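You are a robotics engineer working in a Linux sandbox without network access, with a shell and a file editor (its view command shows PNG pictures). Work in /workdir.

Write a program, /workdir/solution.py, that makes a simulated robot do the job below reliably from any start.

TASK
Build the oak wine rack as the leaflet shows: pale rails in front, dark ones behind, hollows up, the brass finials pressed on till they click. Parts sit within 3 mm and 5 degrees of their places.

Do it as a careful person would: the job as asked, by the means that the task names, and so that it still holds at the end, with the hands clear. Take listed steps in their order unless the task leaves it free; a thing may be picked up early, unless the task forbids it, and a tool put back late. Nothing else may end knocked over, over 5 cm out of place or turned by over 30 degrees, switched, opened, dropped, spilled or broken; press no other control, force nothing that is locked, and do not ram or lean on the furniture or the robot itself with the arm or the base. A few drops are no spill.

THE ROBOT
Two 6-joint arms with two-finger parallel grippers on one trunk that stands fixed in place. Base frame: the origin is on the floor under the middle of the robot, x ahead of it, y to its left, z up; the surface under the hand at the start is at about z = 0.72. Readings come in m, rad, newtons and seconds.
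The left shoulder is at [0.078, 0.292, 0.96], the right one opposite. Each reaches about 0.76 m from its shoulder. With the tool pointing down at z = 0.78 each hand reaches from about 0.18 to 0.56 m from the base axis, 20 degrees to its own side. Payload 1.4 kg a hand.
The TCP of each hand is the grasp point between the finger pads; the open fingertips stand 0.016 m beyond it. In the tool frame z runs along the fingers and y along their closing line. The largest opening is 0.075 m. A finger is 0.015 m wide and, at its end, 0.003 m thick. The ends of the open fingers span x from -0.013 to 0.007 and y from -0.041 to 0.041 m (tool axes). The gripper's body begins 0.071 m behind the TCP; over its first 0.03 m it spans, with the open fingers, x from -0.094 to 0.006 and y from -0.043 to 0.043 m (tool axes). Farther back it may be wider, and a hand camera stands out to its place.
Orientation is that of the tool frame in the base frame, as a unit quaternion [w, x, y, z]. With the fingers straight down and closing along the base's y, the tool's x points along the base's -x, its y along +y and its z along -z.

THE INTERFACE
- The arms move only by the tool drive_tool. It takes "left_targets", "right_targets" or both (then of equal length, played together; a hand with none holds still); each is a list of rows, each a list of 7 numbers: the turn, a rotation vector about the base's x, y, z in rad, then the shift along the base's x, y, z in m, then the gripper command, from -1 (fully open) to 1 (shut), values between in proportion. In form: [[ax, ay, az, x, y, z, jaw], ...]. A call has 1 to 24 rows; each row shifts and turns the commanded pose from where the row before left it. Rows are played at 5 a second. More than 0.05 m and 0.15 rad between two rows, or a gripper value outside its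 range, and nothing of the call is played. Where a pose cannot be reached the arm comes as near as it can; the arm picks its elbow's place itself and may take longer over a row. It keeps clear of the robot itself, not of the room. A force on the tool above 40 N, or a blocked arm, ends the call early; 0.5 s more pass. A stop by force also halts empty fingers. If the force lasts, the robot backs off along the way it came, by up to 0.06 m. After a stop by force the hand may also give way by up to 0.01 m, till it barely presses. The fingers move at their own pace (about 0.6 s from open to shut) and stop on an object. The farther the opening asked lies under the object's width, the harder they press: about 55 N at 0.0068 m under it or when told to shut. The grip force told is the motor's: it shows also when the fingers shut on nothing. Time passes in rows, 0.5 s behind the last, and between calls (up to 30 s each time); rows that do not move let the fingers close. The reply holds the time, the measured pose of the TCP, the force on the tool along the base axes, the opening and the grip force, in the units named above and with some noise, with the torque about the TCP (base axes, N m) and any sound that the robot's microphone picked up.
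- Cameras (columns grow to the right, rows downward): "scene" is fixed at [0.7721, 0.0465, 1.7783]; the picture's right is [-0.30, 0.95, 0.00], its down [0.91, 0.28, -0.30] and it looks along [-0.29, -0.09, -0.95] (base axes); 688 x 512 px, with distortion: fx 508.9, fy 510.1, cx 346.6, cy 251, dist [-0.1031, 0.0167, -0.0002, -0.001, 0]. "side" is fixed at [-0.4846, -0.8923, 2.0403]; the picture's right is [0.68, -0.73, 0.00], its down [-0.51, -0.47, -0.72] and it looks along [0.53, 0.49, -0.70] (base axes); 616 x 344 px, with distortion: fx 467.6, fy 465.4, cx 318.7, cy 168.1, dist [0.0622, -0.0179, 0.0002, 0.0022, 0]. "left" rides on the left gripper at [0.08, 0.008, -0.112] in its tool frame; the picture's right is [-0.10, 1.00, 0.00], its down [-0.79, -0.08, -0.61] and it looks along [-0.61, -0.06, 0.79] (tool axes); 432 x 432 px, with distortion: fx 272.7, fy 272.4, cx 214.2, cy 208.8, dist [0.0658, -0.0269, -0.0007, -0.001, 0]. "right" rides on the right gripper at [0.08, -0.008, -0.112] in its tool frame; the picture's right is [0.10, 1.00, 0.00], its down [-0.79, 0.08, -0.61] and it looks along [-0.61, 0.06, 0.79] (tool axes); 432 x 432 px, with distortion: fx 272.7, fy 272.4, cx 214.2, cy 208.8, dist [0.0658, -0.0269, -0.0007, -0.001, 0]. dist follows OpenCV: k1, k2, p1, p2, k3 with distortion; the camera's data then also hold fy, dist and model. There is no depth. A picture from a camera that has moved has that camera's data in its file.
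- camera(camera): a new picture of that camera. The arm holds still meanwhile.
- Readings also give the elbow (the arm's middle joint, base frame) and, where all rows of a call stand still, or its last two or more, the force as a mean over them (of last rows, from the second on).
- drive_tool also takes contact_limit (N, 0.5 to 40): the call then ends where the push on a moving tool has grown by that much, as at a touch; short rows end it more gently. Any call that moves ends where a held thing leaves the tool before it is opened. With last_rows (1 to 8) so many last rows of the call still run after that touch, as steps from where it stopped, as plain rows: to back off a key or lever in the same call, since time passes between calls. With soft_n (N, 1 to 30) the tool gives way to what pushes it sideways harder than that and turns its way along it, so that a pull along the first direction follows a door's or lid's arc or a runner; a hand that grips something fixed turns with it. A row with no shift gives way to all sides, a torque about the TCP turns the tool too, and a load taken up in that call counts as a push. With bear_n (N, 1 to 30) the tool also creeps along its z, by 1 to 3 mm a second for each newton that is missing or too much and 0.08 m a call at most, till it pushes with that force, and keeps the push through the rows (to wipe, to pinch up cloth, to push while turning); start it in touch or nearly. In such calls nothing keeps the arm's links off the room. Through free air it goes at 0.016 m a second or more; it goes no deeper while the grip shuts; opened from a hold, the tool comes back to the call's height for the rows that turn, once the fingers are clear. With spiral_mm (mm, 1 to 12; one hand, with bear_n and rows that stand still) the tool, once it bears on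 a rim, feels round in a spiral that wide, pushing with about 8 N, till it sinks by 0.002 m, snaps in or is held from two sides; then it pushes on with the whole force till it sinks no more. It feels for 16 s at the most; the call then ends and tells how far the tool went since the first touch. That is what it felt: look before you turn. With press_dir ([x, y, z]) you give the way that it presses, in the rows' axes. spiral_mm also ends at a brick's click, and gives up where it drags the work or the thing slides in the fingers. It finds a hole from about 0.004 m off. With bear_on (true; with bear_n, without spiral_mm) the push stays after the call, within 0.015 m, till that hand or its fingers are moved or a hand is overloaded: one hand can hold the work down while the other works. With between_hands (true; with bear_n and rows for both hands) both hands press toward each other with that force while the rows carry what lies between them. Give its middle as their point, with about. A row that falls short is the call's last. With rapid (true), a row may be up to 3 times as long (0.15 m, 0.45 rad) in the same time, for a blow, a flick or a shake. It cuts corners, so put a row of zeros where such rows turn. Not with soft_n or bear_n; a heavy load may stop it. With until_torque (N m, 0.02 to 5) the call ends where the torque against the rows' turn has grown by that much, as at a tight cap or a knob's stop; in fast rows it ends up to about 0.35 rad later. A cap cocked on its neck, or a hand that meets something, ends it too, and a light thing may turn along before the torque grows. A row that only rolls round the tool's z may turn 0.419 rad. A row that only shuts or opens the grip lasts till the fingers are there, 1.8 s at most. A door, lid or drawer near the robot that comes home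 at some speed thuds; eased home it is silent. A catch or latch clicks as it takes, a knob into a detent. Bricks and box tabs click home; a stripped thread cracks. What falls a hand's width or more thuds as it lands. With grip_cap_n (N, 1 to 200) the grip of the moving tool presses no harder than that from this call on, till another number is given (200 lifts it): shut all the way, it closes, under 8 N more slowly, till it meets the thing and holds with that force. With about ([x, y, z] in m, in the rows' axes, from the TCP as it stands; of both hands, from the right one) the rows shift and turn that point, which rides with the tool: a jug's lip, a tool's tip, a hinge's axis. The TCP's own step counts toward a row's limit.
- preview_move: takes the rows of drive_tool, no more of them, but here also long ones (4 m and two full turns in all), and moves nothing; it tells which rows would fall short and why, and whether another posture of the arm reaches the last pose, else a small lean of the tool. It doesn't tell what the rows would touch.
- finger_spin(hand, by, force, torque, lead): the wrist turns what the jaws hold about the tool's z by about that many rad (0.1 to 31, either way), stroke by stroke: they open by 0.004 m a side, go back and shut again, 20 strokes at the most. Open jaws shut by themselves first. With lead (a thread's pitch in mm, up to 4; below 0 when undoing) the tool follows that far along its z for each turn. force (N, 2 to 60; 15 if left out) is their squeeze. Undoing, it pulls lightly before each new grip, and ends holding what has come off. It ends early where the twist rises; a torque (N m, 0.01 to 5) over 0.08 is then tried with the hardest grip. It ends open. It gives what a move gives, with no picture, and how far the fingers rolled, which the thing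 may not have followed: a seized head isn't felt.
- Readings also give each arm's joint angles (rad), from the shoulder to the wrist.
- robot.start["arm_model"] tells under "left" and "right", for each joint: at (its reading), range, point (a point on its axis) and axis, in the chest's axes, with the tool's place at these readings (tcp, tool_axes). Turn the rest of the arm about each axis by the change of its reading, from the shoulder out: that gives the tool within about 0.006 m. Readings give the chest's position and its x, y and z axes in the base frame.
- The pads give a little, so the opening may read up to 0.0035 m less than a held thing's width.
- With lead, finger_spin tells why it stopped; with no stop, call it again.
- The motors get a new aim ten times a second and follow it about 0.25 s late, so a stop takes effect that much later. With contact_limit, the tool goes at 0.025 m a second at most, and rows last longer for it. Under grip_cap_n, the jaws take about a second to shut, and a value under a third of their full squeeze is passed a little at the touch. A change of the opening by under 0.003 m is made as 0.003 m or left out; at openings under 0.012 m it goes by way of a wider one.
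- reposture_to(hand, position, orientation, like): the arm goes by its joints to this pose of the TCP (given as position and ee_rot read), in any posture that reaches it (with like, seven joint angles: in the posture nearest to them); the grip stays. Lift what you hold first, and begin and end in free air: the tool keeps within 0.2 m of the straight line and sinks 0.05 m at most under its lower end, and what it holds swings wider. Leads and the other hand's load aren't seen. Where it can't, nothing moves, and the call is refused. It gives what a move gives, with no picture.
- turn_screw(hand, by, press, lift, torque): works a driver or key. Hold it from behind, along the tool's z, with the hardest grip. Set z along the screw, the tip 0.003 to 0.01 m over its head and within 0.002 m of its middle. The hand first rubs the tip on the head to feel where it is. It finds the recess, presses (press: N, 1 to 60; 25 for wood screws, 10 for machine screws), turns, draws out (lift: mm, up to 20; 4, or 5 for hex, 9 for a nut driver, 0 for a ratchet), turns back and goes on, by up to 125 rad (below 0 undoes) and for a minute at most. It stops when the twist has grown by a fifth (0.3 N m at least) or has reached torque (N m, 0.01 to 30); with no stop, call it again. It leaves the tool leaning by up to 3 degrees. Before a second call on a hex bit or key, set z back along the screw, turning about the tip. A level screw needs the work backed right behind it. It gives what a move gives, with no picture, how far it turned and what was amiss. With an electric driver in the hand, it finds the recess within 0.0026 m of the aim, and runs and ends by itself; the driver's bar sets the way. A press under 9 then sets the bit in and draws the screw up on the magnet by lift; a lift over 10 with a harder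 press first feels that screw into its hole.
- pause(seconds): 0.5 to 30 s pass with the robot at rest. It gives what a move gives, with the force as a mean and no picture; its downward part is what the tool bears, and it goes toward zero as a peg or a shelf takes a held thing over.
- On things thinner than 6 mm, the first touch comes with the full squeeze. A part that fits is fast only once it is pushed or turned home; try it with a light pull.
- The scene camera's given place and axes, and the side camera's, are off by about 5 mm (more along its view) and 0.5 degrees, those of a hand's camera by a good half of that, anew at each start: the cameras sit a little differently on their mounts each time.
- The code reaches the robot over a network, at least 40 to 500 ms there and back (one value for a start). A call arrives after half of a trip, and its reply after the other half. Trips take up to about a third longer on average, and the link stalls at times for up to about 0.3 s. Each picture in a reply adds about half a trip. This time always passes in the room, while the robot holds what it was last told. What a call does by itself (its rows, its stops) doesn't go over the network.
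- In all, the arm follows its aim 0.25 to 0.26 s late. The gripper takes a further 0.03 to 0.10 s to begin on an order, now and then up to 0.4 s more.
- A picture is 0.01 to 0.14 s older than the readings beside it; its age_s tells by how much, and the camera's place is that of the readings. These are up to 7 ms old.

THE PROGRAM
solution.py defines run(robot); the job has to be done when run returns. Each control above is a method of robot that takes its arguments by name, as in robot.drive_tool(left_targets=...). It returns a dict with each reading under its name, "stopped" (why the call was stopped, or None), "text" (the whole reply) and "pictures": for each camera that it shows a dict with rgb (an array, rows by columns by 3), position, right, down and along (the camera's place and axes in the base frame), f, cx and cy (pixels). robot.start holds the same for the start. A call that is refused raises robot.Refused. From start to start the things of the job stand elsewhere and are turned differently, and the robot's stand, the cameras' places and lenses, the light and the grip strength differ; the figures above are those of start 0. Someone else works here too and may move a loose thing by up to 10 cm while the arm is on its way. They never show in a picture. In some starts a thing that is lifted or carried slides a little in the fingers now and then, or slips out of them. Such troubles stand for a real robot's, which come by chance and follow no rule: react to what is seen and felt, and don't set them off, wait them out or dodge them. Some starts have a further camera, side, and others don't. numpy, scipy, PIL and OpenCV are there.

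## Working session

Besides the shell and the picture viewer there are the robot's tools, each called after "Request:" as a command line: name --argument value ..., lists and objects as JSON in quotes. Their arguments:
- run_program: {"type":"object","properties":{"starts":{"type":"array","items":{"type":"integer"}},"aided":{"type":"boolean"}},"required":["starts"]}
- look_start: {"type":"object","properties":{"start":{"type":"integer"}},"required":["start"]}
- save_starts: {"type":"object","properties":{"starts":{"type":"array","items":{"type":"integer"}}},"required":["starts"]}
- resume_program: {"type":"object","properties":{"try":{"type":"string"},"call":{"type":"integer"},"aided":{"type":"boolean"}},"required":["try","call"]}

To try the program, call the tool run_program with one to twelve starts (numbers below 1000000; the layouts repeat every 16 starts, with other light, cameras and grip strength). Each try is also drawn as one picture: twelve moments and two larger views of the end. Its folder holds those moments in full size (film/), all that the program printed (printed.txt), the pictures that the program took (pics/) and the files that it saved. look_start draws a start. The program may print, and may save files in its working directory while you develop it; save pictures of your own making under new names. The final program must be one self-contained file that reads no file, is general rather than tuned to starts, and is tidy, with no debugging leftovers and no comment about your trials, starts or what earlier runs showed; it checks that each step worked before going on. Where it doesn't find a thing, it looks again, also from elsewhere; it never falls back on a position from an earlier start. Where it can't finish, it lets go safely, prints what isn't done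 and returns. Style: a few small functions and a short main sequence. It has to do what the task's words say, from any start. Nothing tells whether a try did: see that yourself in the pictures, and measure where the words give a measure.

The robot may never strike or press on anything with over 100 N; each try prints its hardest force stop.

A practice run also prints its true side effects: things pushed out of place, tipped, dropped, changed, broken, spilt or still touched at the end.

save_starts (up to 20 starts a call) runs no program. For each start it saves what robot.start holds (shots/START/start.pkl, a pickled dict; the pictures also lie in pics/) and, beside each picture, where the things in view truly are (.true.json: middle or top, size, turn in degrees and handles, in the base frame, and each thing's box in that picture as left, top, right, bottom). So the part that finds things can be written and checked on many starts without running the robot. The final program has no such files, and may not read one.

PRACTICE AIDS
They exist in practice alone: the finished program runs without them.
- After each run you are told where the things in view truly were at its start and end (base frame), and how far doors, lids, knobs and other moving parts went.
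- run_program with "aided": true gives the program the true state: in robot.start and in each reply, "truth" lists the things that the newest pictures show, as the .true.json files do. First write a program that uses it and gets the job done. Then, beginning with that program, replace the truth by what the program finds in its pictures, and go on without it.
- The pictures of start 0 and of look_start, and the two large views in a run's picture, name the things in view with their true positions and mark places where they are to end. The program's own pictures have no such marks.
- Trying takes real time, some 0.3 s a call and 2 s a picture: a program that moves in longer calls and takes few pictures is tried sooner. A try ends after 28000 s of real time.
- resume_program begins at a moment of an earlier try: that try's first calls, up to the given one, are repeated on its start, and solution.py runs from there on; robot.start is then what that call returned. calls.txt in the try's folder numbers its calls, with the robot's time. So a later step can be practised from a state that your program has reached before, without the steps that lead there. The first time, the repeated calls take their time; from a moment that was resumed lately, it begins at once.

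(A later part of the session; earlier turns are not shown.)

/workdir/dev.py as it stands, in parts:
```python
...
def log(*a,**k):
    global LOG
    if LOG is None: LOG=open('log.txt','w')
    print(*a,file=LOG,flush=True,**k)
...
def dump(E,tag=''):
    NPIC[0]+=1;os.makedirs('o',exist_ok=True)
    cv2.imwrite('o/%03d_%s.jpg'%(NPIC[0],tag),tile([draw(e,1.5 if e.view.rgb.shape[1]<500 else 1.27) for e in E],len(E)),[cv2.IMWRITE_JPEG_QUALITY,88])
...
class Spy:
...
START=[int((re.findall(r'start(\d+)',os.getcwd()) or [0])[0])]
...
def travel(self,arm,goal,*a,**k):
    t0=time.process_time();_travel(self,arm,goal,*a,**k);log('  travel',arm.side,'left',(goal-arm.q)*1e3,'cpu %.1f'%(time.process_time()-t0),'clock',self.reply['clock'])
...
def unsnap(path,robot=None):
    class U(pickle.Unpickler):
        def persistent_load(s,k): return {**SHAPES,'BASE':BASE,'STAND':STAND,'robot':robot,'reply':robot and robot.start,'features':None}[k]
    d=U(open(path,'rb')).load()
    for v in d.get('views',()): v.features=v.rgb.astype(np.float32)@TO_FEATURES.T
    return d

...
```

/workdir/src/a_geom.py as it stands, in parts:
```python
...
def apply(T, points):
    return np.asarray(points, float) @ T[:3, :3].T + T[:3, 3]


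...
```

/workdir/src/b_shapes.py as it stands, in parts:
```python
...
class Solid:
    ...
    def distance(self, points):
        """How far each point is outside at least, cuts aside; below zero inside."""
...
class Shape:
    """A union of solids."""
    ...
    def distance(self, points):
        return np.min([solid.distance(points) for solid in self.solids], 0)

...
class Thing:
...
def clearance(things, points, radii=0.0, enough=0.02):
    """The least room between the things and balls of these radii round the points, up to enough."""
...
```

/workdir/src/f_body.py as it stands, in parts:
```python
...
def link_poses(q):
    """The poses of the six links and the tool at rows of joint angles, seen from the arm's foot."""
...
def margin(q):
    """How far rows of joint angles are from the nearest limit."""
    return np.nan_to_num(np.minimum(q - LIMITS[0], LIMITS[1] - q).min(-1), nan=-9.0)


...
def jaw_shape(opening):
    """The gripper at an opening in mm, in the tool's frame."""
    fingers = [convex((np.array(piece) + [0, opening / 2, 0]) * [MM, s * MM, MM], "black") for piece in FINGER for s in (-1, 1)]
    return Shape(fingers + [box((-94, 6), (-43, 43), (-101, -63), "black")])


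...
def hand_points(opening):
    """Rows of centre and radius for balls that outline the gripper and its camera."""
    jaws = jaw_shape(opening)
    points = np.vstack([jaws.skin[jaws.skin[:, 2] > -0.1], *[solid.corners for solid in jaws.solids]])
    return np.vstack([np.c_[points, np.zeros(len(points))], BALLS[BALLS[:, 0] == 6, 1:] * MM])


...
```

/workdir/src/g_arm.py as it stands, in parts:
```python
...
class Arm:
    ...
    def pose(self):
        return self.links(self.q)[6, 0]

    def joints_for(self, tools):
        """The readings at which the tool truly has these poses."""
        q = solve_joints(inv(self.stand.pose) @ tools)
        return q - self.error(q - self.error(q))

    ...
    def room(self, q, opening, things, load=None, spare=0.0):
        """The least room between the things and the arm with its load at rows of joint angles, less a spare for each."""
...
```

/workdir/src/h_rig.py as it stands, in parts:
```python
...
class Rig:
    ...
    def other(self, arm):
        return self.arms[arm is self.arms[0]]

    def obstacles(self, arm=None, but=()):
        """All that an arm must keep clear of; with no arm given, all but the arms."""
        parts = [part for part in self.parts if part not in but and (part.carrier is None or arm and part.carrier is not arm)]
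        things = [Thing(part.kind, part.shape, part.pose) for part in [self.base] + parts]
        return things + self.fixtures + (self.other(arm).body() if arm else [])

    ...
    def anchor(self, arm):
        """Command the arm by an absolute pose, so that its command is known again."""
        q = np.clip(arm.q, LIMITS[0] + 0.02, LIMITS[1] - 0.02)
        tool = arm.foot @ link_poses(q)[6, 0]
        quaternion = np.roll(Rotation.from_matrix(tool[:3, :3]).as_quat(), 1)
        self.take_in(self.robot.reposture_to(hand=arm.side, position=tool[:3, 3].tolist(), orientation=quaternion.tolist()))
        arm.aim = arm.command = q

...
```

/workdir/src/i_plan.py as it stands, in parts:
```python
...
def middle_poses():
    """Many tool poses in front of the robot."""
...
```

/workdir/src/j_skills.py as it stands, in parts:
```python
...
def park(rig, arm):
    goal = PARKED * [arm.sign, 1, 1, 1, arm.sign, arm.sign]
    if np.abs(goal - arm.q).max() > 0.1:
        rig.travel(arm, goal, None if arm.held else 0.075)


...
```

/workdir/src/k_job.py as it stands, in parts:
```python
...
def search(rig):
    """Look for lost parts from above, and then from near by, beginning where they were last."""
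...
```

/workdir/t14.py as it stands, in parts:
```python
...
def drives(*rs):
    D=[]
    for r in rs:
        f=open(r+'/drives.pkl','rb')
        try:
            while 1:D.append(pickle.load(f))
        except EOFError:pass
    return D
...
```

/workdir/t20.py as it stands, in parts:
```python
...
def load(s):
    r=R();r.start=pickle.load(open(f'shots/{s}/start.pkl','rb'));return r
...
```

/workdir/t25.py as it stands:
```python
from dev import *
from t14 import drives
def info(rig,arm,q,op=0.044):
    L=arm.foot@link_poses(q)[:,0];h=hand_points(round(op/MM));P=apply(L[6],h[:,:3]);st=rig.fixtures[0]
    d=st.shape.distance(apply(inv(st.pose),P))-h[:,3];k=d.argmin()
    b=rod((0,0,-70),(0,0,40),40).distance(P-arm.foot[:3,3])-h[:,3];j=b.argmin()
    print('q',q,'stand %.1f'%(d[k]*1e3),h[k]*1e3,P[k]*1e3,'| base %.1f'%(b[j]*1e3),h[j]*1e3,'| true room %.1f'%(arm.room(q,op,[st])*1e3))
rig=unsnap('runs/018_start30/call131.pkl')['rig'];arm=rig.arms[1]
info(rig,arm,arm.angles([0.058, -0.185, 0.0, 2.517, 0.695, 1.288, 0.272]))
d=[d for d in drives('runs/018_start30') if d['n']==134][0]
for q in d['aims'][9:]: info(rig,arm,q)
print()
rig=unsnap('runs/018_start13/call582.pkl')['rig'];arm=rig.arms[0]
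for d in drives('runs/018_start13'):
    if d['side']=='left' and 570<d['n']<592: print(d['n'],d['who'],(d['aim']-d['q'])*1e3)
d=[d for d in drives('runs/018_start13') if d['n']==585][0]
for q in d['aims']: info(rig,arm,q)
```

View /workdir/v/a.jpg

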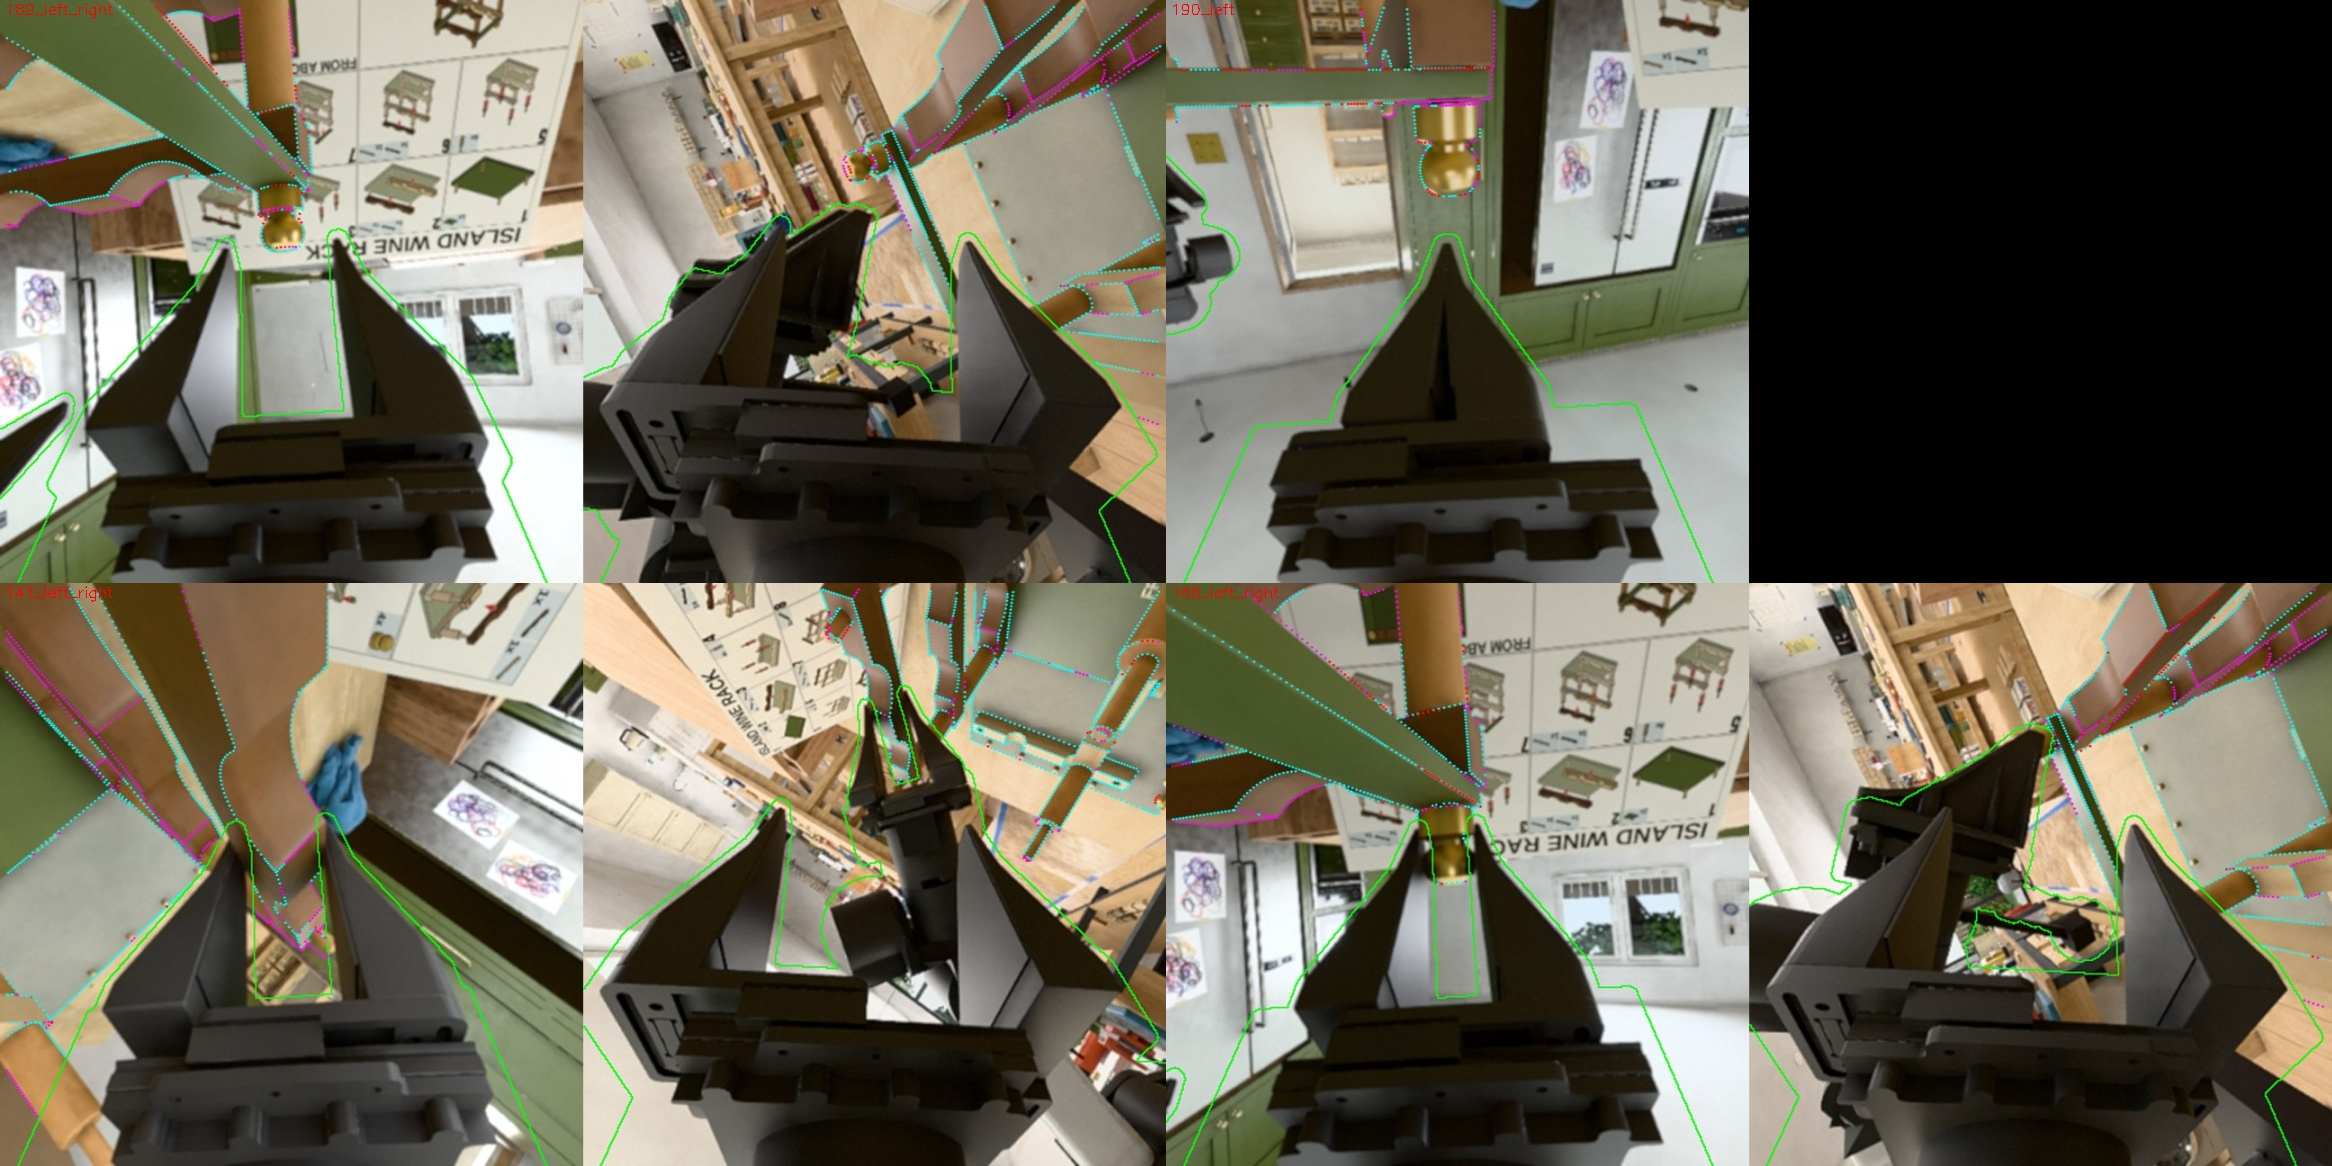

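```bash
cd /workdir && cat t14.py | head -20; ls runs/018_start13/ | head -80 | tr '\n' ' '; grep -n "^57[0-9]\b\|^58[0-3]\b" runs/018_start13/calls.txt | cut -c1-260; cat > t26.py <<'E'
from dev import *
from t14 import drives
import glob
D=drives('runs/018_start13')
rig=unsnap(sorted(glob.glob('runs/018_start13/call5[4-7]*.pkl'))[-1])['rig']
q={}
for d in D:
    q[d['side']]=d['q']
    if 565<d['n']<584:
        L,R=rig.arms
        def nominal_body(a,qq):
            links=a.foot@link_poses(qq)[:,0];return links
        out=[]
        for qq in (d['q'],d['aims'][-1]):
            qs=dict(q);qs[d['side']]=qq
            ll,lr=nominal_body(L,qs['left']),nominal_body(R,qs['right'])
            things=[Thing('l',s,lr[i]) for i,s in LINK_SHAPES.items()]+[Thing('j',jaw_shape(75),lr[6])]
            h=hand_points(24);c1=clearance(things,apply(ll[6],h[:,:3]),h[:,3],0.2)
            b=BALLS[BALLS[:,0]<6];cs=np.array([apply(ll[r[0]],r[1:4]*MM) for r in b]);c2=clearance(things,cs,b[:,4]*MM,0.2)
            P=apply(ll[6],h[:,:3]);bb=(rod((0,0,-70),(0,0,40),40).distance(P-L.foot[:3,3])-h[:,3]).min();st=(STAND.distance(P-[0,0,0.96])-h[:,3]).min()
            out+=[c1*1e3,c2*1e3,bb*1e3,st*1e3]
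        print(d['n'],d['side'],d['who'],'lead',((d['aim']-d['q'])*1e3).round(),'q',d['aims'][-1],np.round(out))
E
python3 t26.py
```

```text
import sys;from dev import *
def drives(*rs):
    D=[]
    for r in rs:
        f=open(r+'/drives.pkl','rb')
        try:
            while 1:D.append(pickle.load(f))
        except EOFError:pass
    return D
if __name__=='__main__':
    np.set_printoptions(precision=0,suppress=True)
    for d in drives(sys.argv[1])[int(sys.argv[2]):int(sys.argv[3]) if len(sys.argv)>3 else None]:
        print(d['n'],d['side'][0],d['who'].split('/')[-1],'q',d['q']*1e3,'moved',(d['q']-d['q0'])*1e3,'lead',(d['aim']-d['q'])*1e3,d['F'],d['T'])
call111.pkl call137.pkl call150.pkl call171.pkl call187.pkl call206.pkl call21.pkl call219.pkl call239.pkl call250.pkl call266.pkl call289.pkl call300.pkl call325.pkl call33.pkl call338.pkl call354.pkl call367.pkl call392.pkl call404.pkl call426.pkl call439.pkl call460.pkl call473.pkl call495.pkl call527.pkl call539.pkl call582.pkl call590.pkl call594.pkl call600.pkl call604.pkl call610.pkl call614.pkl call620.pkl call624.pkl call630.pkl call67.pkl call79.pkl call99.pkl calls.txt drives.pkl film film.png log.txt o pics printed.txt s solution.py 570:570 1009.5 s drive_tool
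571:571 1010.8 s drive_tool
572:572 1012.1 s drive_tool
573:573 1012.4 s camera
574:574 1012.7 s camera
575:575 1014.7 s drive_tool
576:576 1017.0 s drive_tool
577:577 1017.3 s camera
578:578 1017.6 s camera
579:579 1019.8 s drive_tool
580:580 1022.0 s drive_tool
581:581 1022.1 s camera
582:582 1022.5 s camera
583:583 1023.8 s cameraTraceback (most recent call last):
  File "/workdir/t26.py", line 5, in <module>
    rig=unsnap(sorted(glob.glob('runs/018_start13/call5[4-7]*.pkl'))[-1])['rig']
               ~~~~~~~~~~~~~~~~~~~~~~~~~~~~~~~~~~~~~~~~~~~~~~~~~~~~~^^^^
IndexError: list index out of range
```

```bash
cd /workdir && sed -i "s#sorted(glob.glob('runs/018_start13/call5\[4-7\]\*.pkl'))\[-1\]#'runs/018_start13/call539.pkl'#" t26.py && python3 t26.py; grep -n "== seat 13" runs/018_start13/log.txt
```

```text
566 left step/settle/settle lead [  7. -29.  24. -15. -15.  -4.] q [-0.47  0.41 -0.34  1.07 -0.56  1.03] [ 22.  27. 338. 287.  18.  34. 335. 288.]
569 left step/settle/settle lead [  7. -27.  31. -21. -14.  -1.] q [-0.47  0.41 -0.34  1.07 -0.56  1.04] [ 22.  28. 340. 290.  18.  34. 337. 289.]
570 left step/settle/settle lead [  6. -24.  22. -14.   5. -10.] q [-0.47  0.41 -0.34  1.07 -0.54  1.03] [ 22.  28. 339. 289.  20.  34. 335. 289.]
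571 left step/settle/settle lead [  6. -23.  22. -14.   8. -12.] q [-0.47  0.41 -0.34  1.07 -0.54  1.03] [ 22.  28. 339. 289.  20.  34. 335. 289.]
572 left step/settle/settle lead [  8. -24.  23. -17.   5. -14.] q [-0.47  0.41 -0.34  1.07 -0.53  1.03] [ 22.  28. 338. 288.  20.  34. 335. 289.]
575 left step/engage/place lead [  6.   7.  15. -12.   6. -12.] q [-0.47  0.47 -0.34  1.07 -0.53  1.03] [ 25.  25. 339. 283.  28.  25. 337. 281.]
576 left slide/slide/place lead [  6. -38.  73. -66. -14.  -9.] q [-0.47  0.39 -0.13  0.87 -0.55  1.03] [ 26.  20. 336. 270.  20.  14. 331. 265.]
579 left place/g/deliver lead [  7. -38.  74. -64. -14.  -9.] q [-0.47  0.39 -0.13  0.87 -0.55  1.03] [ 26.  20. 336. 270.  20.  14. 331. 265.]
580 left slide/slide/let_go lead [  7. -40.  69. -49. -14.  -2.] q [-0.41  0.37 -0.33  1.12 -0.57  1.11] [ 26.  47. 338. 300.  22.  50. 333. 296.]
497:== seat 13 pale rail [2, 3] call 527 clock 943.3 09:25:36
```

```bash
cd /workdir && grep -n "PREVIEW\|out of reach" runs/019_start30/log.txt | cut -c1-900 | tail -5; grep -n -A6 "PREVIEW" runs/019_start30/log.txt | tail -32 | cut -c1-400
```

```text
3:PREVIEW every row is in reach
28:PREVIEW right hand would fall short: row 13 (row 13: the arm would meet the robot's body; short by 0.009 m and 0.017 rad; another posture of the arm reaches the last pose)
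29:REPLY ['stopped', 'text', 'clock', 'left_position', 'left_ee_rot', 'left_contact_force', 'left_ft_torque', 'left_gripper_width', 'left_grasp_force', 'left_joint angles', 'left_elbow', 'right_position', 'right_ee_rot', 'right_contact_force', 'right_ft_torque', 'right_gripper_width', 'right_grasp_force', 'right_joint angles', 'right_elbow', 'right hand out of reach, approached as far as the arm can', "right joints allow a turn about the tool's z of", 'chest position', 'chest axes', 'truth', 'pictures'] clock: 261.9
46:right hand out of reach, approached as far as the arm can: row 13 (row 13: the arm would meet the robot's body; short by 0.009 m and 0.017 rad)
3:PREVIEW every row is in reach
4-REPLY ['stopped', 'text', 'clock', 'left_position', 'left_ee_rot', 'left_contact_force', 'left_mean force', 'left_ft_torque', 'left_gripper_width', 'left_grasp_force', 'left_joint angles', 'left_elbow', 'right_position', 'right_ee_rot', 'right_contact_force', 'right_mean force', 'right_ft_torque', 'right_gripper_width', 'right_grasp_force', 'right_joint angles', 'right_elbow', "left joints allow
5-left_position: [0.3008, 0.3988, 1.0198]
6-left_ee_rot: [0.156, 0.417, 0.893, -0.075]
7-left_contact_force: [0.7, -0.5, 0.7]
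8-left_mean force: [1.3, 0.48, 1.36]
9-left_ft_torque: [0.03, 0.0, 0.0]
--
28:PREVIEW right hand would fall short: row 13 (row 13: the arm would meet the robot's body; short by 0.009 m and 0.017 rad; another posture of the arm reaches the last pose)
29-REPLY ['stopped', 'text', 'clock', 'left_position', 'left_ee_rot', 'left_contact_force', 'left_ft_torque', 'left_gripper_width', 'left_grasp_force', 'left_joint angles', 'left_elbow', 'right_position', 'right_ee_rot', 'right_contact_force', 'right_ft_torque', 'right_gripper_width', 'right_grasp_force', 'right_joint angles', 'right_elbow', 'right hand out of reach, approached as far as the arm c
30-left_position: [0.3007, 0.3988, 1.0198]
31-left_ee_rot: [0.156, 0.417, 0.893, -0.075]
32-left_contact_force: [2.0, 0.5, 0.6]
33-left_ft_torque: [0.01, 0.0, 0.06]
34-left_gripper_width: 0.0745
```

View /workdir/start0/pics/000_side.png

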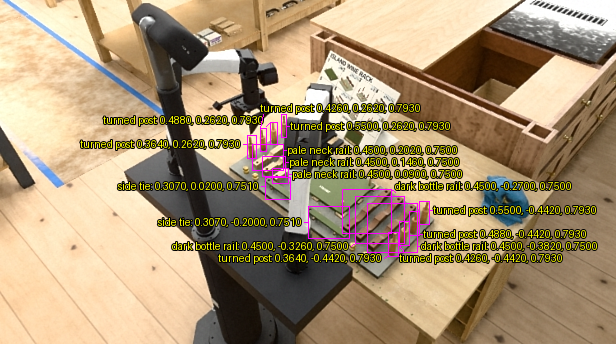

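```bash
cd /workdir && cat > solution.py <<'E'
import sys;sys.path.insert(0,'/workdir')
from dev import *
import dev
def rows_for(arm,qs):
    tools=link_poses(np.vstack([arm.command]+list(qs)))[6];return [[*gap(b,a)[3:].tolist(),*gap(b,a)[:3].tolist(),1-arm.asked/0.0375] for a,b in zip(tools,tools[1:])]
def ask(robot,arm,qs):
    t=robot.preview_move(**{arm.side+'_targets':rows_for(arm,qs)})['text'];m=re.search(r'row (\d+): ([^;)]*)',t)
    return (int(m.group(1)),m.group(2),t) if m else (None,None,t)
def nominal_room(rig,arm,q,things):
    L=arm.foot@link_poses(q)[:,0];h=hand_points(round(arm.asked/MM));b=BALLS[(BALLS[:,0]<6)&(BALLS[:,0]>1)];cs=np.array([apply(L[r[0]],r[1:4]*MM) for r in b])
    return min(clearance(things,apply(L[6],h[:,:3]),h[:,3],0.1),clearance(things,cs,b[:,4]*MM,0.1))
def probe(rig,robot,arm,things,n,out,rnd):
    k=0
    while k<n:
        goal=rnd.uniform(LIMITS[0]+0.1,LIMITS[1]-0.1);goal[0]=rnd.uniform(-1.7,1.7)
        if not -0.03<nominal_room(rig,arm,goal,things)<-0.005: continue
        k+=1;qs=np.linspace(arm.command,goal,25)[1:]
        try:
            r,why,t=ask(robot,arm,qs)
            if r and r>1:
                coarse=qs[:r-1] if r<=13 else np.linspace(arm.command,qs[r-2],13)[1:]
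                qs2=np.vstack([coarse,np.linspace(qs[r-2],qs[r-1],13)[1:]]);r2,why2,t2=ask(robot,arm,qs2)
                if r2 and r2>len(coarse): out.append(dict(side=arm.side,ok=qs2[r2-2],bad=qs2[r2-1],why=why2,t=t2,other=rig.other(arm).command,oq=rig.other(arm).q,opening=arm.asked,oo=rig.other(arm).asked));continue
            out.append(dict(side=arm.side,ok=None,bad=goal,why=why,t=t,other=rig.other(arm).command,opening=arm.asked))
        except robot.Refused as e: log('refused',e)
def run(robot):
    try:
        rig=Rig(Spy(robot));rnd=np.random.default_rng(START[0]);out=[]
        rig.fixtures.append(Thing("unseen", UNSEEN, pose([0.5, 0, TABLE + 0.018])))
        for arm in rig.arms: rig.anchor(arm)
        for arm in sorted(rig.arms, key=lambda arm: -arm.sign * arm.pose[1, 3]): park(rig,arm)
        for arm in rig.arms:
            probe(rig,robot,arm,[Thing('b',Shape([rod((0,0,-70),(0,0,60),45)]),arm.foot),Thing('u',Shape([rod((20,0,0),(20,0,150),30)]),arm.foot)],50,out,rnd)
            probe(rig,robot,arm,rig.fixtures[:1],40,out,rnd)
            pickle.dump((out,[a.foot for a in rig.arms]),open('probe.pkl','wb'))
        L,R=rig.arms
        for k in range(5):
            while 1:
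                g=R.joints_for(middle_poses()[rnd.integers(24000)])
                if margin(g)>0.2 and R.room(g,0.075,rig.obstacles(R))>0.019: break
            rig.travel(R,g);links=R.foot@link_poses(R.q)[:,0]
            probe(rig,robot,L,[Thing('l',s,links[i]) for i,s in LINK_SHAPES.items()]+[Thing('j',jaw_shape(75),links[6])],40,out,rnd)
            pickle.dump((out,[a.foot for a in rig.arms]),open('probe.pkl','wb'))
    except Exception:
        import traceback;log(traceback.format_exc());print('CRASH')
E
```

```text
(no output)
```

Request:
run_program --starts '[0]' --aided true

```text
start 0: the program ran to its end; ended at 84 s after 677 calls; force stops 0; side effects: none; picture: runs/020_start0/film.png
truly, at the start (base frame, m): pale neck rail middle [0.45, 0.09, 0.75], turned 0.0 degrees; dark bottle rail middle [0.45, -0.27, 0.75], turned 0.0 degrees; turned post middle [0.55, 0.262, 0.793], turned -90.0 degrees; turned post middle [0.488, 0.262, 0.793], turned -90.0 degrees; turned post middle [0.426, 0.262, 0.793], turned -90.0 degrees; turned post middle [0.364, 0.262, 0.793], turned -90.0 degrees; pale neck rail middle [0.45, 0.146, 0.75], turned 0.0 degrees; dark bottle rail middle [0.45, -0.326, 0.75], turned 0.0 degrees; turned post middle [0.55, -0.442, 0.793], turned -90.0 degrees; turned post middle [0.488, -0.442, 0.793], turned -90.0 degrees; turned post middle [0.426, -0.442, 0.793], turned -90.0 degrees; turned post middle [0.364, -0.442, 0.793], turned -90.0 degrees; pale neck rail middle [0.45, 0.202, 0.75], turned 0.0 degrees; dark bottle rail middle [0.45, -0.382, 0.75], turned 0.0 degrees; side tie middle [0.307, 0.02, 0.751], turned 0.0 degrees; side tie middle [0.307, -0.2, 0.751], turned 0.0 degrees
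truly, at the end (base frame, m): pale neck rail middle [0.45, 0.09, 0.75], turned 0.0 degrees; dark bottle rail middle [0.45, -0.27, 0.75], turned 0.0 degrees; turned post middle [0.55, 0.262, 0.793], turned -90.0 degrees; turned post middle [0.488, 0.262, 0.793], turned -90.0 degrees; turned post middle [0.426, 0.262, 0.793], turned -90.0 degrees; turned post middle [0.364, 0.262, 0.793], turned -90.0 degrees; pale neck rail middle [0.45, 0.146, 0.75], turned 0.0 degrees; dark bottle rail middle [0.45, -0.326, 0.75], turned 0.0 degrees; turned post middle [0.55, -0.442, 0.793], turned -90.0 degrees; turned post middle [0.488, -0.442, 0.793], turned -90.0 degrees; turned post middle [0.426, -0.442, 0.793], turned -90.0 degrees; turned post middle [0.364, -0.442, 0.793], turned -90.0 degrees; pale neck rail middle [0.45, 0.202, 0.75], turned 0.0 degrees; dark bottle rail middle [0.45, -0.382, 0.75], turned 0.0 degrees; side tie middle [0.307, 0.02, 0.751], turned 0.0 degrees; side tie middle [0.307, -0.2, 0.751], turned 0.0 degrees
```

```bash
cd /workdir && cat runs/020_start0/log.txt | tail -5 | cut -c1-300; cat > t27.py <<'E'
from dev import *
from collections import Counter
out,feet=pickle.load(open('runs/020_start0/probe.pkl','rb'))
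print(len(out),Counter((o['why'],o['ok'] is not None) for o in out))
print(feet[0][:3,3],feet[1][:3,3])
np.set_printoptions(precision=0,suppress=True)
def pts(o,q):
    foot=feet[o['side']=='right'];L=foot@link_poses(q)[:,0];h=hand_points(round(o['opening']/MM));b=BALLS[(BALLS[:,0]<6)&(BALLS[:,0]>1)]
    return L,np.vstack([apply(L[6],h[:,:3]),[apply(L[r[0]],r[1:4]*MM) for r in b]]),np.r_[h[:,3],b[:,4]*MM],np.vstack([np.c_[np.full(len(h),6),h*1e3],b])
if __name__=='__main__':
  rows=[]
  for o in out:
    if o['ok'] is None or 'meet' not in o['why']: continue
    foot=feet[o['side']=='right'];L,P,r,lab=pts(o,o['ok'])
    if 'other' in o['why']:
        Lo=feet[o['side']=='left']@link_poses(o['other'])[:,0]
        T={str(i):(s,Lo[i]) for i,s in LINK_SHAPES.items()};T['j']=(jaw_shape(75),Lo[6])
    else:
        T={'stand':(STAND,pose([0,0,0.96])),'base':(Shape([rod((0,0,-70),(0,0,40),40)]),foot),'upper':(LINK_SHAPES[1],L[1])}
    best=None
    for k,(s,W) in T.items():
        d=s.distance(apply(inv(W),P))-r
        if k=='upper': d=np.where(lab[:,0]>2,d,9)
        j=d.argmin()
        if best is None or d[j]<best[0]: best=(d[j],k,lab[j],apply(inv(W),P[j])*1e3)
    rows.append((o['why'][-14:],best[1],-round(best[0]*1e3),o['side'][0],best[2],best[3]))
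  rows.sort(key=lambda r:r[:3])
  for k in sorted({r[:2] for r in rows}):
    some=[r for r in rows if r[:2]==k];print(k,len(some),[-r[2] for r in some])
    for r in some[:7]: print('    ',*r[2:])
E
python3 t27.py
```

```text
  travel right left [  1.4   -9.44  -3.69 -11.93  -2.35   7.33] cpu 0.0 clock 34.2
  travel right left [-3.51  3.44 -0.03 -1.03  5.52 -3.52] cpu 0.0 clock 43.3
  travel right left [  2.5    2.44  -3.66 -11.45  -1.31   4.88] cpu 0.0 clock 53.0
  travel right left [ 2.5   4.39 -6.13  2.9  -2.39  3.08] cpu 0.0 clock 64.4
  travel right left [-1.81 -3.91  5.28  2.03  0.06  0.45] cpu 0.0 clock 77.9
380 Counter({('the arm would meet the other arm', True): 136, (None, False): 93, ("the arm would meet the robot's body", False): 64, ("the arm would meet the robot's body", True): 45, ('the arm would meet the other arm', False): 38, ("the arm can't take that pose from this posture", False): 3, ('joint 4 at its end (1 is at the shoulder', False): 1})
[0.06 0.3  0.96] [ 0.06 -0.3   0.96]
(' the other arm', '1') 4 [12, 11, 10, 9]
     -12 r [  6. -94.  -8. -98.   0.] [44. 24. -1.]
     -11 l [ 6. -7. 40. 16.  0.] [  8.  44. 194.]
     -10 l [  6.   7. -40.  16.   0.] [39. 27. -3.]
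     -9 l [  6.   7. -38.   1.   0.] [ 44. -16.  -3.]
(' the other arm', '2') 7 [29, 20, 11, 9, -1, -2, -10]
     -29 l [ 3.  0.  0.  0. 44.] [ 81. -14. 168.]
     -20 l [ 3.  0.  0.  0. 44.] [ 90. -35. 153.]
     -11 l [  6. -94. -43. -63.   0.] [127.  15. 105.]
     -9 l [ 6.  7. 38. -8.  0.] [136.  12. 102.]
     1 l [  6.   7. -45. -12.   0.] [123.  19.  90.]
     2 l [   6.   84.    0. -116.   22.] [125.  21. 112.]
     10 l [ 4.  0.  0.  0. 40.] [107.  58.  86.]
(' the other arm', '3') 18 [7, 5, 1, 0, -1, -6, -6, -7, -8, -8, -9, -9, -13, -16, -17, -17, -20, -22]
     -7 l [  6.  -7. -40.  16.   0.] [-19.  47.  -6.]
     -5 l [  6.   7. -45. -12.   0.] [-2. 42. 25.]
     -1 l [ 6.  7. 38. 16.  0.] [21. 26. 45.]
     0 l [ 6. -7. 38. 16.  0.] [-8. -5. 43.]
     1 l [ 6.  7. 38. 16.  0.] [77. 32. 83.]
     6 l [  6. -12.  38.   9.   0.] [101.  20.  58.]
     6 l [  6. -17. -62. -75.   0.] [92.  3. 90.]
(' the other arm', '4') 12 [1, -6, -9, -11, -15, -25, -25, -26, -27, -29, -30, -31]
     -1 l [ 6.  7. 40. 16.  0.] [  8.  38. -10.]
     6 l [ 6. -7. 40. 16.  0.] [  5.  31. -11.]
     9 l [ 3. 74.  0. 62. 40.] [ -2.  34. -62.]
     11 l [ 2. 85.  0. 60. 36.] [-15.  55. -31.]
     15 l [  6.   7. -40.  16.   0.] [ 55.   7. -13.]
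     25 l [  6. -12. -38.   9.   0.] [46.  3. -9.]
     25 l [  6. -52. -43. -89.   0.] [46.  9. -3.]
(' the other arm', '6') 18 [1, 0, -3, -3, -7, -8, -9, -9, -11, -13, -15, -15, -17, -17, -19, -19, -21, -22]
     -1 l [ 3.  0.  0.  0. 44.] [ 145.  -25. -103.]
     0 l [ 3.  0.  0.  0. 44.] [145.   7. -92.]
     3 l [ 3.  0.  0.  0. 44.] [131. -10. -75.]
     3 l [  2. 205.   0.  60.  36.] [130.  20. -94.]
     7 l [ 3.  0.  0.  0. 44.] [109.  38. -80.]
     8 l [ 3. 40.  0. 30. 35.] [120.  24. -93.]
     9 l [  6. -19. -49. -23.   0.] [  20.    1. -109.]
(' the other arm', 'j') 77 [25, 21, 17, 17, 16, 11, 11, 10, 7, 6, 6, 6, 6, 5, 4, 4, 4, 4, 3, 3, 3, 3, 3, 2, 2, -1, -2, -2, -3, -3, -4, -4, -5, -6, -7, -7, -8, -8, -9, -9, -10, -10, -10, -11, -11, -11, -11, -12, -12, -12, -12, -13, -13, -13, -14, -14, -14, -15, -16, -16, -16, -16, -17, -17, -17, -18, -18, -18, -18, -19, -19, -19, -20, -21, -25, -25, -26]
     -25 l [ 4.  0.  0.  0. 40.] [  68.  128. -131.]
     -21 l [ 3.  0.  0.  0. 44.] [-20. -28.  66.]
     -17 l [   6.   84.    0. -116.   22.] [-32. -81.   1.]
     -17 l [ 3.  0.  0.  0. 44.] [-40. -46.  52.]
     -16 l [ 3.  0.  0.  0. 44.] [ -9. -67.  59.]
     -11 l [ 3. 40.  0. 30. 35.] [14. 40. 60.]
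     -11 l [ 3. 40.  0. 30. 35.] [ -5. -46.  55.]
("e robot's body", 'base') 1 [6]
     -6 r [  6.   7.  62. -71.   0.] [ 14. -42.  45.]
("e robot's body", 'stand') 38 [51, 32, 23, 20, 20, 20, 19, 14, 14, 12, 7, 7, 5, 5, 5, 4, 3, 3, 1, -1, -1, -2, -3, -4, -8, -8, -8, -9, -10, -12, -15, -15, -17, -19, -21, -28, -32, -33]
     -51 r [  6. -50. -54. -35.   0.] [ 53. -25. 546.]
     -32 l [ 2. 35.  0. 45. 45.] [-15. 124. 241.]
     -23 l [ 3.  0.  0.  0. 44.] [ 200.  179. -192.]
     -20 l [  6. -49. -62. -54.   0.] [ 174.   57. -153.]
     -20 r [ 2.  0.  0.  0. 52.] [229. -79. -56.]
     -20 l [ 2. 35.  0. 45. 45.] [-36. 115. 225.]
     -19 l [ 2. 35.  0. 45. 45.] [-30. 113. 225.]
("e robot's body", 'upper') 6 [8, 7, 3, 1, -3, -7]
     -8 r [  6.   7.  62. -56.   0.] [ 42. -12. -14.]
     -7 r [  6.   7. -55. -36.   0.] [ 39. -15. -18.]
     -3 r [   6.   84.    0. -116.   22.] [ 30. -49. -27.]
     -1 l [   6.   84.    0. -116.   22.] [ 43. -43.  53.]
     3 l [   6.  -94.   43. -101.    0.] [  6. -33. -10.]
     7 l [   6.   84.    0. -116.   22.] [20. 47. 71.]
```

```bash
cd /workdir && cat > t28.py <<'E'
import sys
from dev import *
from t14 import drives
np.set_printoptions(precision=0,suppress=True)
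for r in sys.argv[1:]:
    print(r);k=0
    for d in drives(r):
        lead=d['aim']-d['q']
        if (np.abs(lead)>2.5*LAG+0.012).any() and k<12:
            k+=1;print('  ',d['n'],d['side'][0],d['who'],'aim',d['aims'][-1]*1e3,'lead',lead*1e3,d['held'],d['F'])
E
python3 t28.py runs/018_start{2,3,5,9}
cat >> t25.py <<'E'
print()
rig=unsnap('runs/018_start30/call131.pkl')['rig'];arm=rig.arms[1]
d=[d for d in drives('runs/018_start30') if d['n']==134][0]
for q in d['aims'][9:]:
    L=link_poses(q)[:,0];h=hand_points(44);P=apply(inv(L[1])@L[6],h[:,:3]);dd=LINK_SHAPES[1].distance(P)-h[:,3];j=dd.argmin();print(dd[j]*1e3,h[j]*1e3,P[j]*1e3)
E
python3 t25.py | tail -8
```

```text
runs/018_start2
   163 r travel/travel/place aim [ 333. 1148. -987.  752.  -38.    2.] lead [ -0.  34. -45.  31.  -8. -15.] post [-1.1, 0.3, 0.3]
   544 l step/settle/settle aim [-460.  867. -808.  596. -194. 1176.] lead [  5.  -0. -35.  37.  -6.   7.] dark rail [2.8, -1.7, -0.7]
   559 l slide/slide/recover aim [-468.  909. -835.  601. -188. 1175.] lead [ -1.  32. -41.  36.   2.  -1.] dark rail [-3.0, 1.3, -0.9]
   815 r travel/travel/watch aim [ -33.  568. -358. 1160. -179. -568.] lead [  0. -15. -35.  37.  -3.   6.] None [0.1, -0.2, 0.6]
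   833 r travel/travel/watch aim [  677.   695.  -722.   683.   -21. -1398.] lead [  2.  27. -47.   8.  -7.  -7.] None [-2.0, -2.1, -2.2]
   839 l step/settle/settle aim [-202.  598.  259. -794. -371.  -54.] lead [ -5.  37.  20.  50. -18.   0.] finial [-0.8, 1.4, 3.1]
   842 l step/engage/place aim [-202.  632.  259. -794. -371.  -54.] lead [ -5.  52.  18.  94. -18.  -0.] finial [-1.6, 1.7, 4.7]
   843 l step/engage/place aim [-202.  639.  259. -794. -371.  -54.] lead [ -5.  56.  18. 103. -18.   0.] finial [-1.6, 1.3, 6.6]
   844 l step/engage/place aim [-202.  645.  259. -794. -371.  -54.] lead [ -5.  58.  18. 112. -18.  -0.] finial [-0.1, 0.3, 5.9]
   845 l step/engage/place aim [-202.  652.  259. -794. -371.  -54.] lead [ -5.  60.  19. 122. -18.  -0.] finial [-2.1, 1.5, 5.7]
   846 l slide/slide/engage aim [-203.  552.  220. -771. -339.  -51.] lead [-5. -7. -6. 48.  6.  3.] finial [0.4, 0.0, -0.1]
   849 l step/engage/place aim [-203.  617.  220. -771. -339.  -51.] lead [-4. 41.  5. 62.  4.  3.] finial [-2.4, 1.5, 4.0]
runs/018_start3
   374 l step/settle/settle aim [-791.  990. -932.  935. -467.  679.] lead [ -5. -10.  40. -23.   4.   2.] pale rail [-2.6, 2.8, -2.2]
   424 l slide/slide/engage aim [-559.  963. -863.  616.    0.  -17.] lead [ -3. -44.  45. -35.   5.   2.] post [3.4, -2.0, 0.8]
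   679 l travel/travel/watch aim [ -652.   528.  -637.   806.  -428. -1216.] lead [ -4.  -8.  30. -39. -11. -13.] None [-2.0, 1.6, -1.8]
   778 r slide/slide/press aim [ 523.  807. -838.  781. -278.  230.] lead [  2. -31.  40. -26.  -4.   6.] None [1.8, 0.6, 1.9]
   781 r slide/slide/press aim [  512.   893. -1026.   912.  -267.   219.] lead [ -2. -12.  53. -19.   4.  -6.] None [-0.9, -0.5, 1.1]
   829 r step/engage/place aim [ 112.  763. -727.  993.  -89.  115.] lead [ -1.  12.  52. -15.   3.   3.] finial [-2.4, -1.2, 1.8]
   852 r step/engage/place aim [ 105.  760. -749. 1006.  -67.   97.] lead [ -0.   5.  42. -22.   3.  -2.] finial [-2.2, -0.4, -0.9]
   854 r slide/slide/place aim [ 109.  655. -610.  895.  -68.  101.] lead [ -0. -32.  40. -26.   4.  -1.] finial [5.2, 0.0, 0.2]
   863 r travel/travel/press aim [ 120.  805. -996. 1149.  -90.   74.] lead [  5. -40.  76. -43.  -8.  -8.] None [4.5, 0.8, 2.0]
   867 r step/settle/settle aim [ 118.  711. -800. 1009.  -90.   73.] lead [  4. -22.  40. -29.  -6.  -6.] None [-1.5, -0.5, -0.3]
   868 r step/settle/settle aim [ 118.  711. -774.  994.  -90.   73.] lead [  2. -19.  40. -25.  -5.  -7.] None [0.7, 0.0, 0.2]
   911 r slide/slide/press aim [ 598.  584. -662. 1218.   38.  -98.] lead [ -1. -45.  59. -42.   6.  -2.] None [2.6, 1.7, 1.4]
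runs/018_start5
   472 r travel/travel/pick aim [-677.  139. 1200. -471.  490. -527.] lead [ -5.  24.  10. -36.  11.  -4.] None [-0.4, 0.8, 0.7]
   678 l travel/travel/watch aim [ -716.   891. -1122.   994.  -360.  1695.] lead [ -3.  40. -70.  37.   8.   7.] None [-1.8, 2.0, -1.6]
   758 r travel/travel/place aim [-453.   -7.  716.  667. 1199. 1773.] lead [ 11.  -8.  22. -29.  -8.  31.] finial [-1.4, -0.5, 0.0]
   763 r slide/slide/engage aim [-450.    6.  752.  593. 1197. 1763.] lead [ 13.  -2.  30. -49. -10.  28.] finial [0.0, -0.5, 0.5]
   767 r slide/slide/place aim [-448.   21.  795.  518. 1200. 1763.] lead [ 10. -21.  29. -39. -15.  25.] finial [1.6, -1.7, -0.8]
runs/018_start9
   238 l slide/slide/close_in aim [-1208.  1327.  -878.   742.   813. -1036.] lead [  3.  38. -51.  18. -13.   8.] None [-0.4, -0.8, -0.3]
   240 l slide/slide/close_in aim [-1182.  1394.  -951.   749.   801. -1000.] lead [  4.  40. -56.  21. -10.   5.] None [-0.3, 3.2, 0.9]
   241 l g/g/fill aim [-1182.  1394.  -951.   749.   801. -1000.] lead [  4.  40. -56.  22. -11.   5.] None [-1.5, 3.7, 1.1]
   242 l slide/slide/recover aim [-1244.  1230.  -777.   795.   842. -1083.] lead [ -7.  -3. -37.  38.  13. -13.] None [0.1, -1.2, -1.4]
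   248 l travel/travel/pick aim [-1250.  1263.  -812.   801.   845. -1094.] lead [ -0.  33. -44.  24.   5.  -4.] None [0.2, 3.0, 1.7]
   252 l slide/slide/close_in aim [-1181.  1339.  -840.   658.   794.  -979.] lead [  5.  29. -40.  10. -16.   7.] None [-0.6, 3.1, 0.4]
   272 l step/settle/settle aim [ -294.  1102. -1075.  1219.  -853.  1086.] lead [ -6. -38.  53. -26.  17. -13.] dark rail [3.9, -0.9, -0.5]
   275 l step/engage/place aim [ -294.  1183. -1075.  1219.  -853.  1086.] lead [ -6.  19.  54. -23.  22. -12.] dark rail [0.7, 0.0, 2.7]
   276 l step/engage/place aim [ -294.  1190. -1075.  1219.  -853.  1086.] lead [ -6.  58. -19.  34.  37.  -7.] dark rail [-3.8, 1.2, 4.1]
   277 l step/engage/place aim [ -294.  1198. -1075.  1219.  -853.  1086.] lead [ -6.  81. -52.  53.  37.  -8.] dark rail [-3.5, 0.2, 4.0]
   278 l step/engage/place aim [ -294.  1205. -1075.  1219.  -853.  1086.] lead [-5. 60.  3. 23. 37. -1.] dark rail [1.4, 0.1, 6.8]
   279 l slide/slide/engage aim [ -279.  1205. -1234.  1329.  -870.  1127.] lead [  5.   6. -63.  39.  22.   6.] dark rail [4.4, -0.6, -1.4]
18.415583531033967 [  84.    0. -116.   22.] [ 67.49  36.49 -16.19]
21.892871534222564 [  84.    0. -116.   22.] [ 71.93  33.39 -20.45]
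25.492453418078263 [  84.    0. -116.   22.] [ 76.2   30.36 -24.11]
29.681615363668964 [  84.    0. -116.   22.] [ 81.52  25.46 -27.37]
37.49769952128528 [  84.    0. -116.   22.] [ 90.16  21.45 -30.27]
45.38760397695773 [  84.    0. -116.   22.] [ 98.61  16.87 -33.14]
53.39424098788905 [  84.    0. -116.   22.] [106.93  12.55 -35.6 ]
61.60953942100338 [  84.    0. -116.   22.] [115.31   8.38 -37.72]
```

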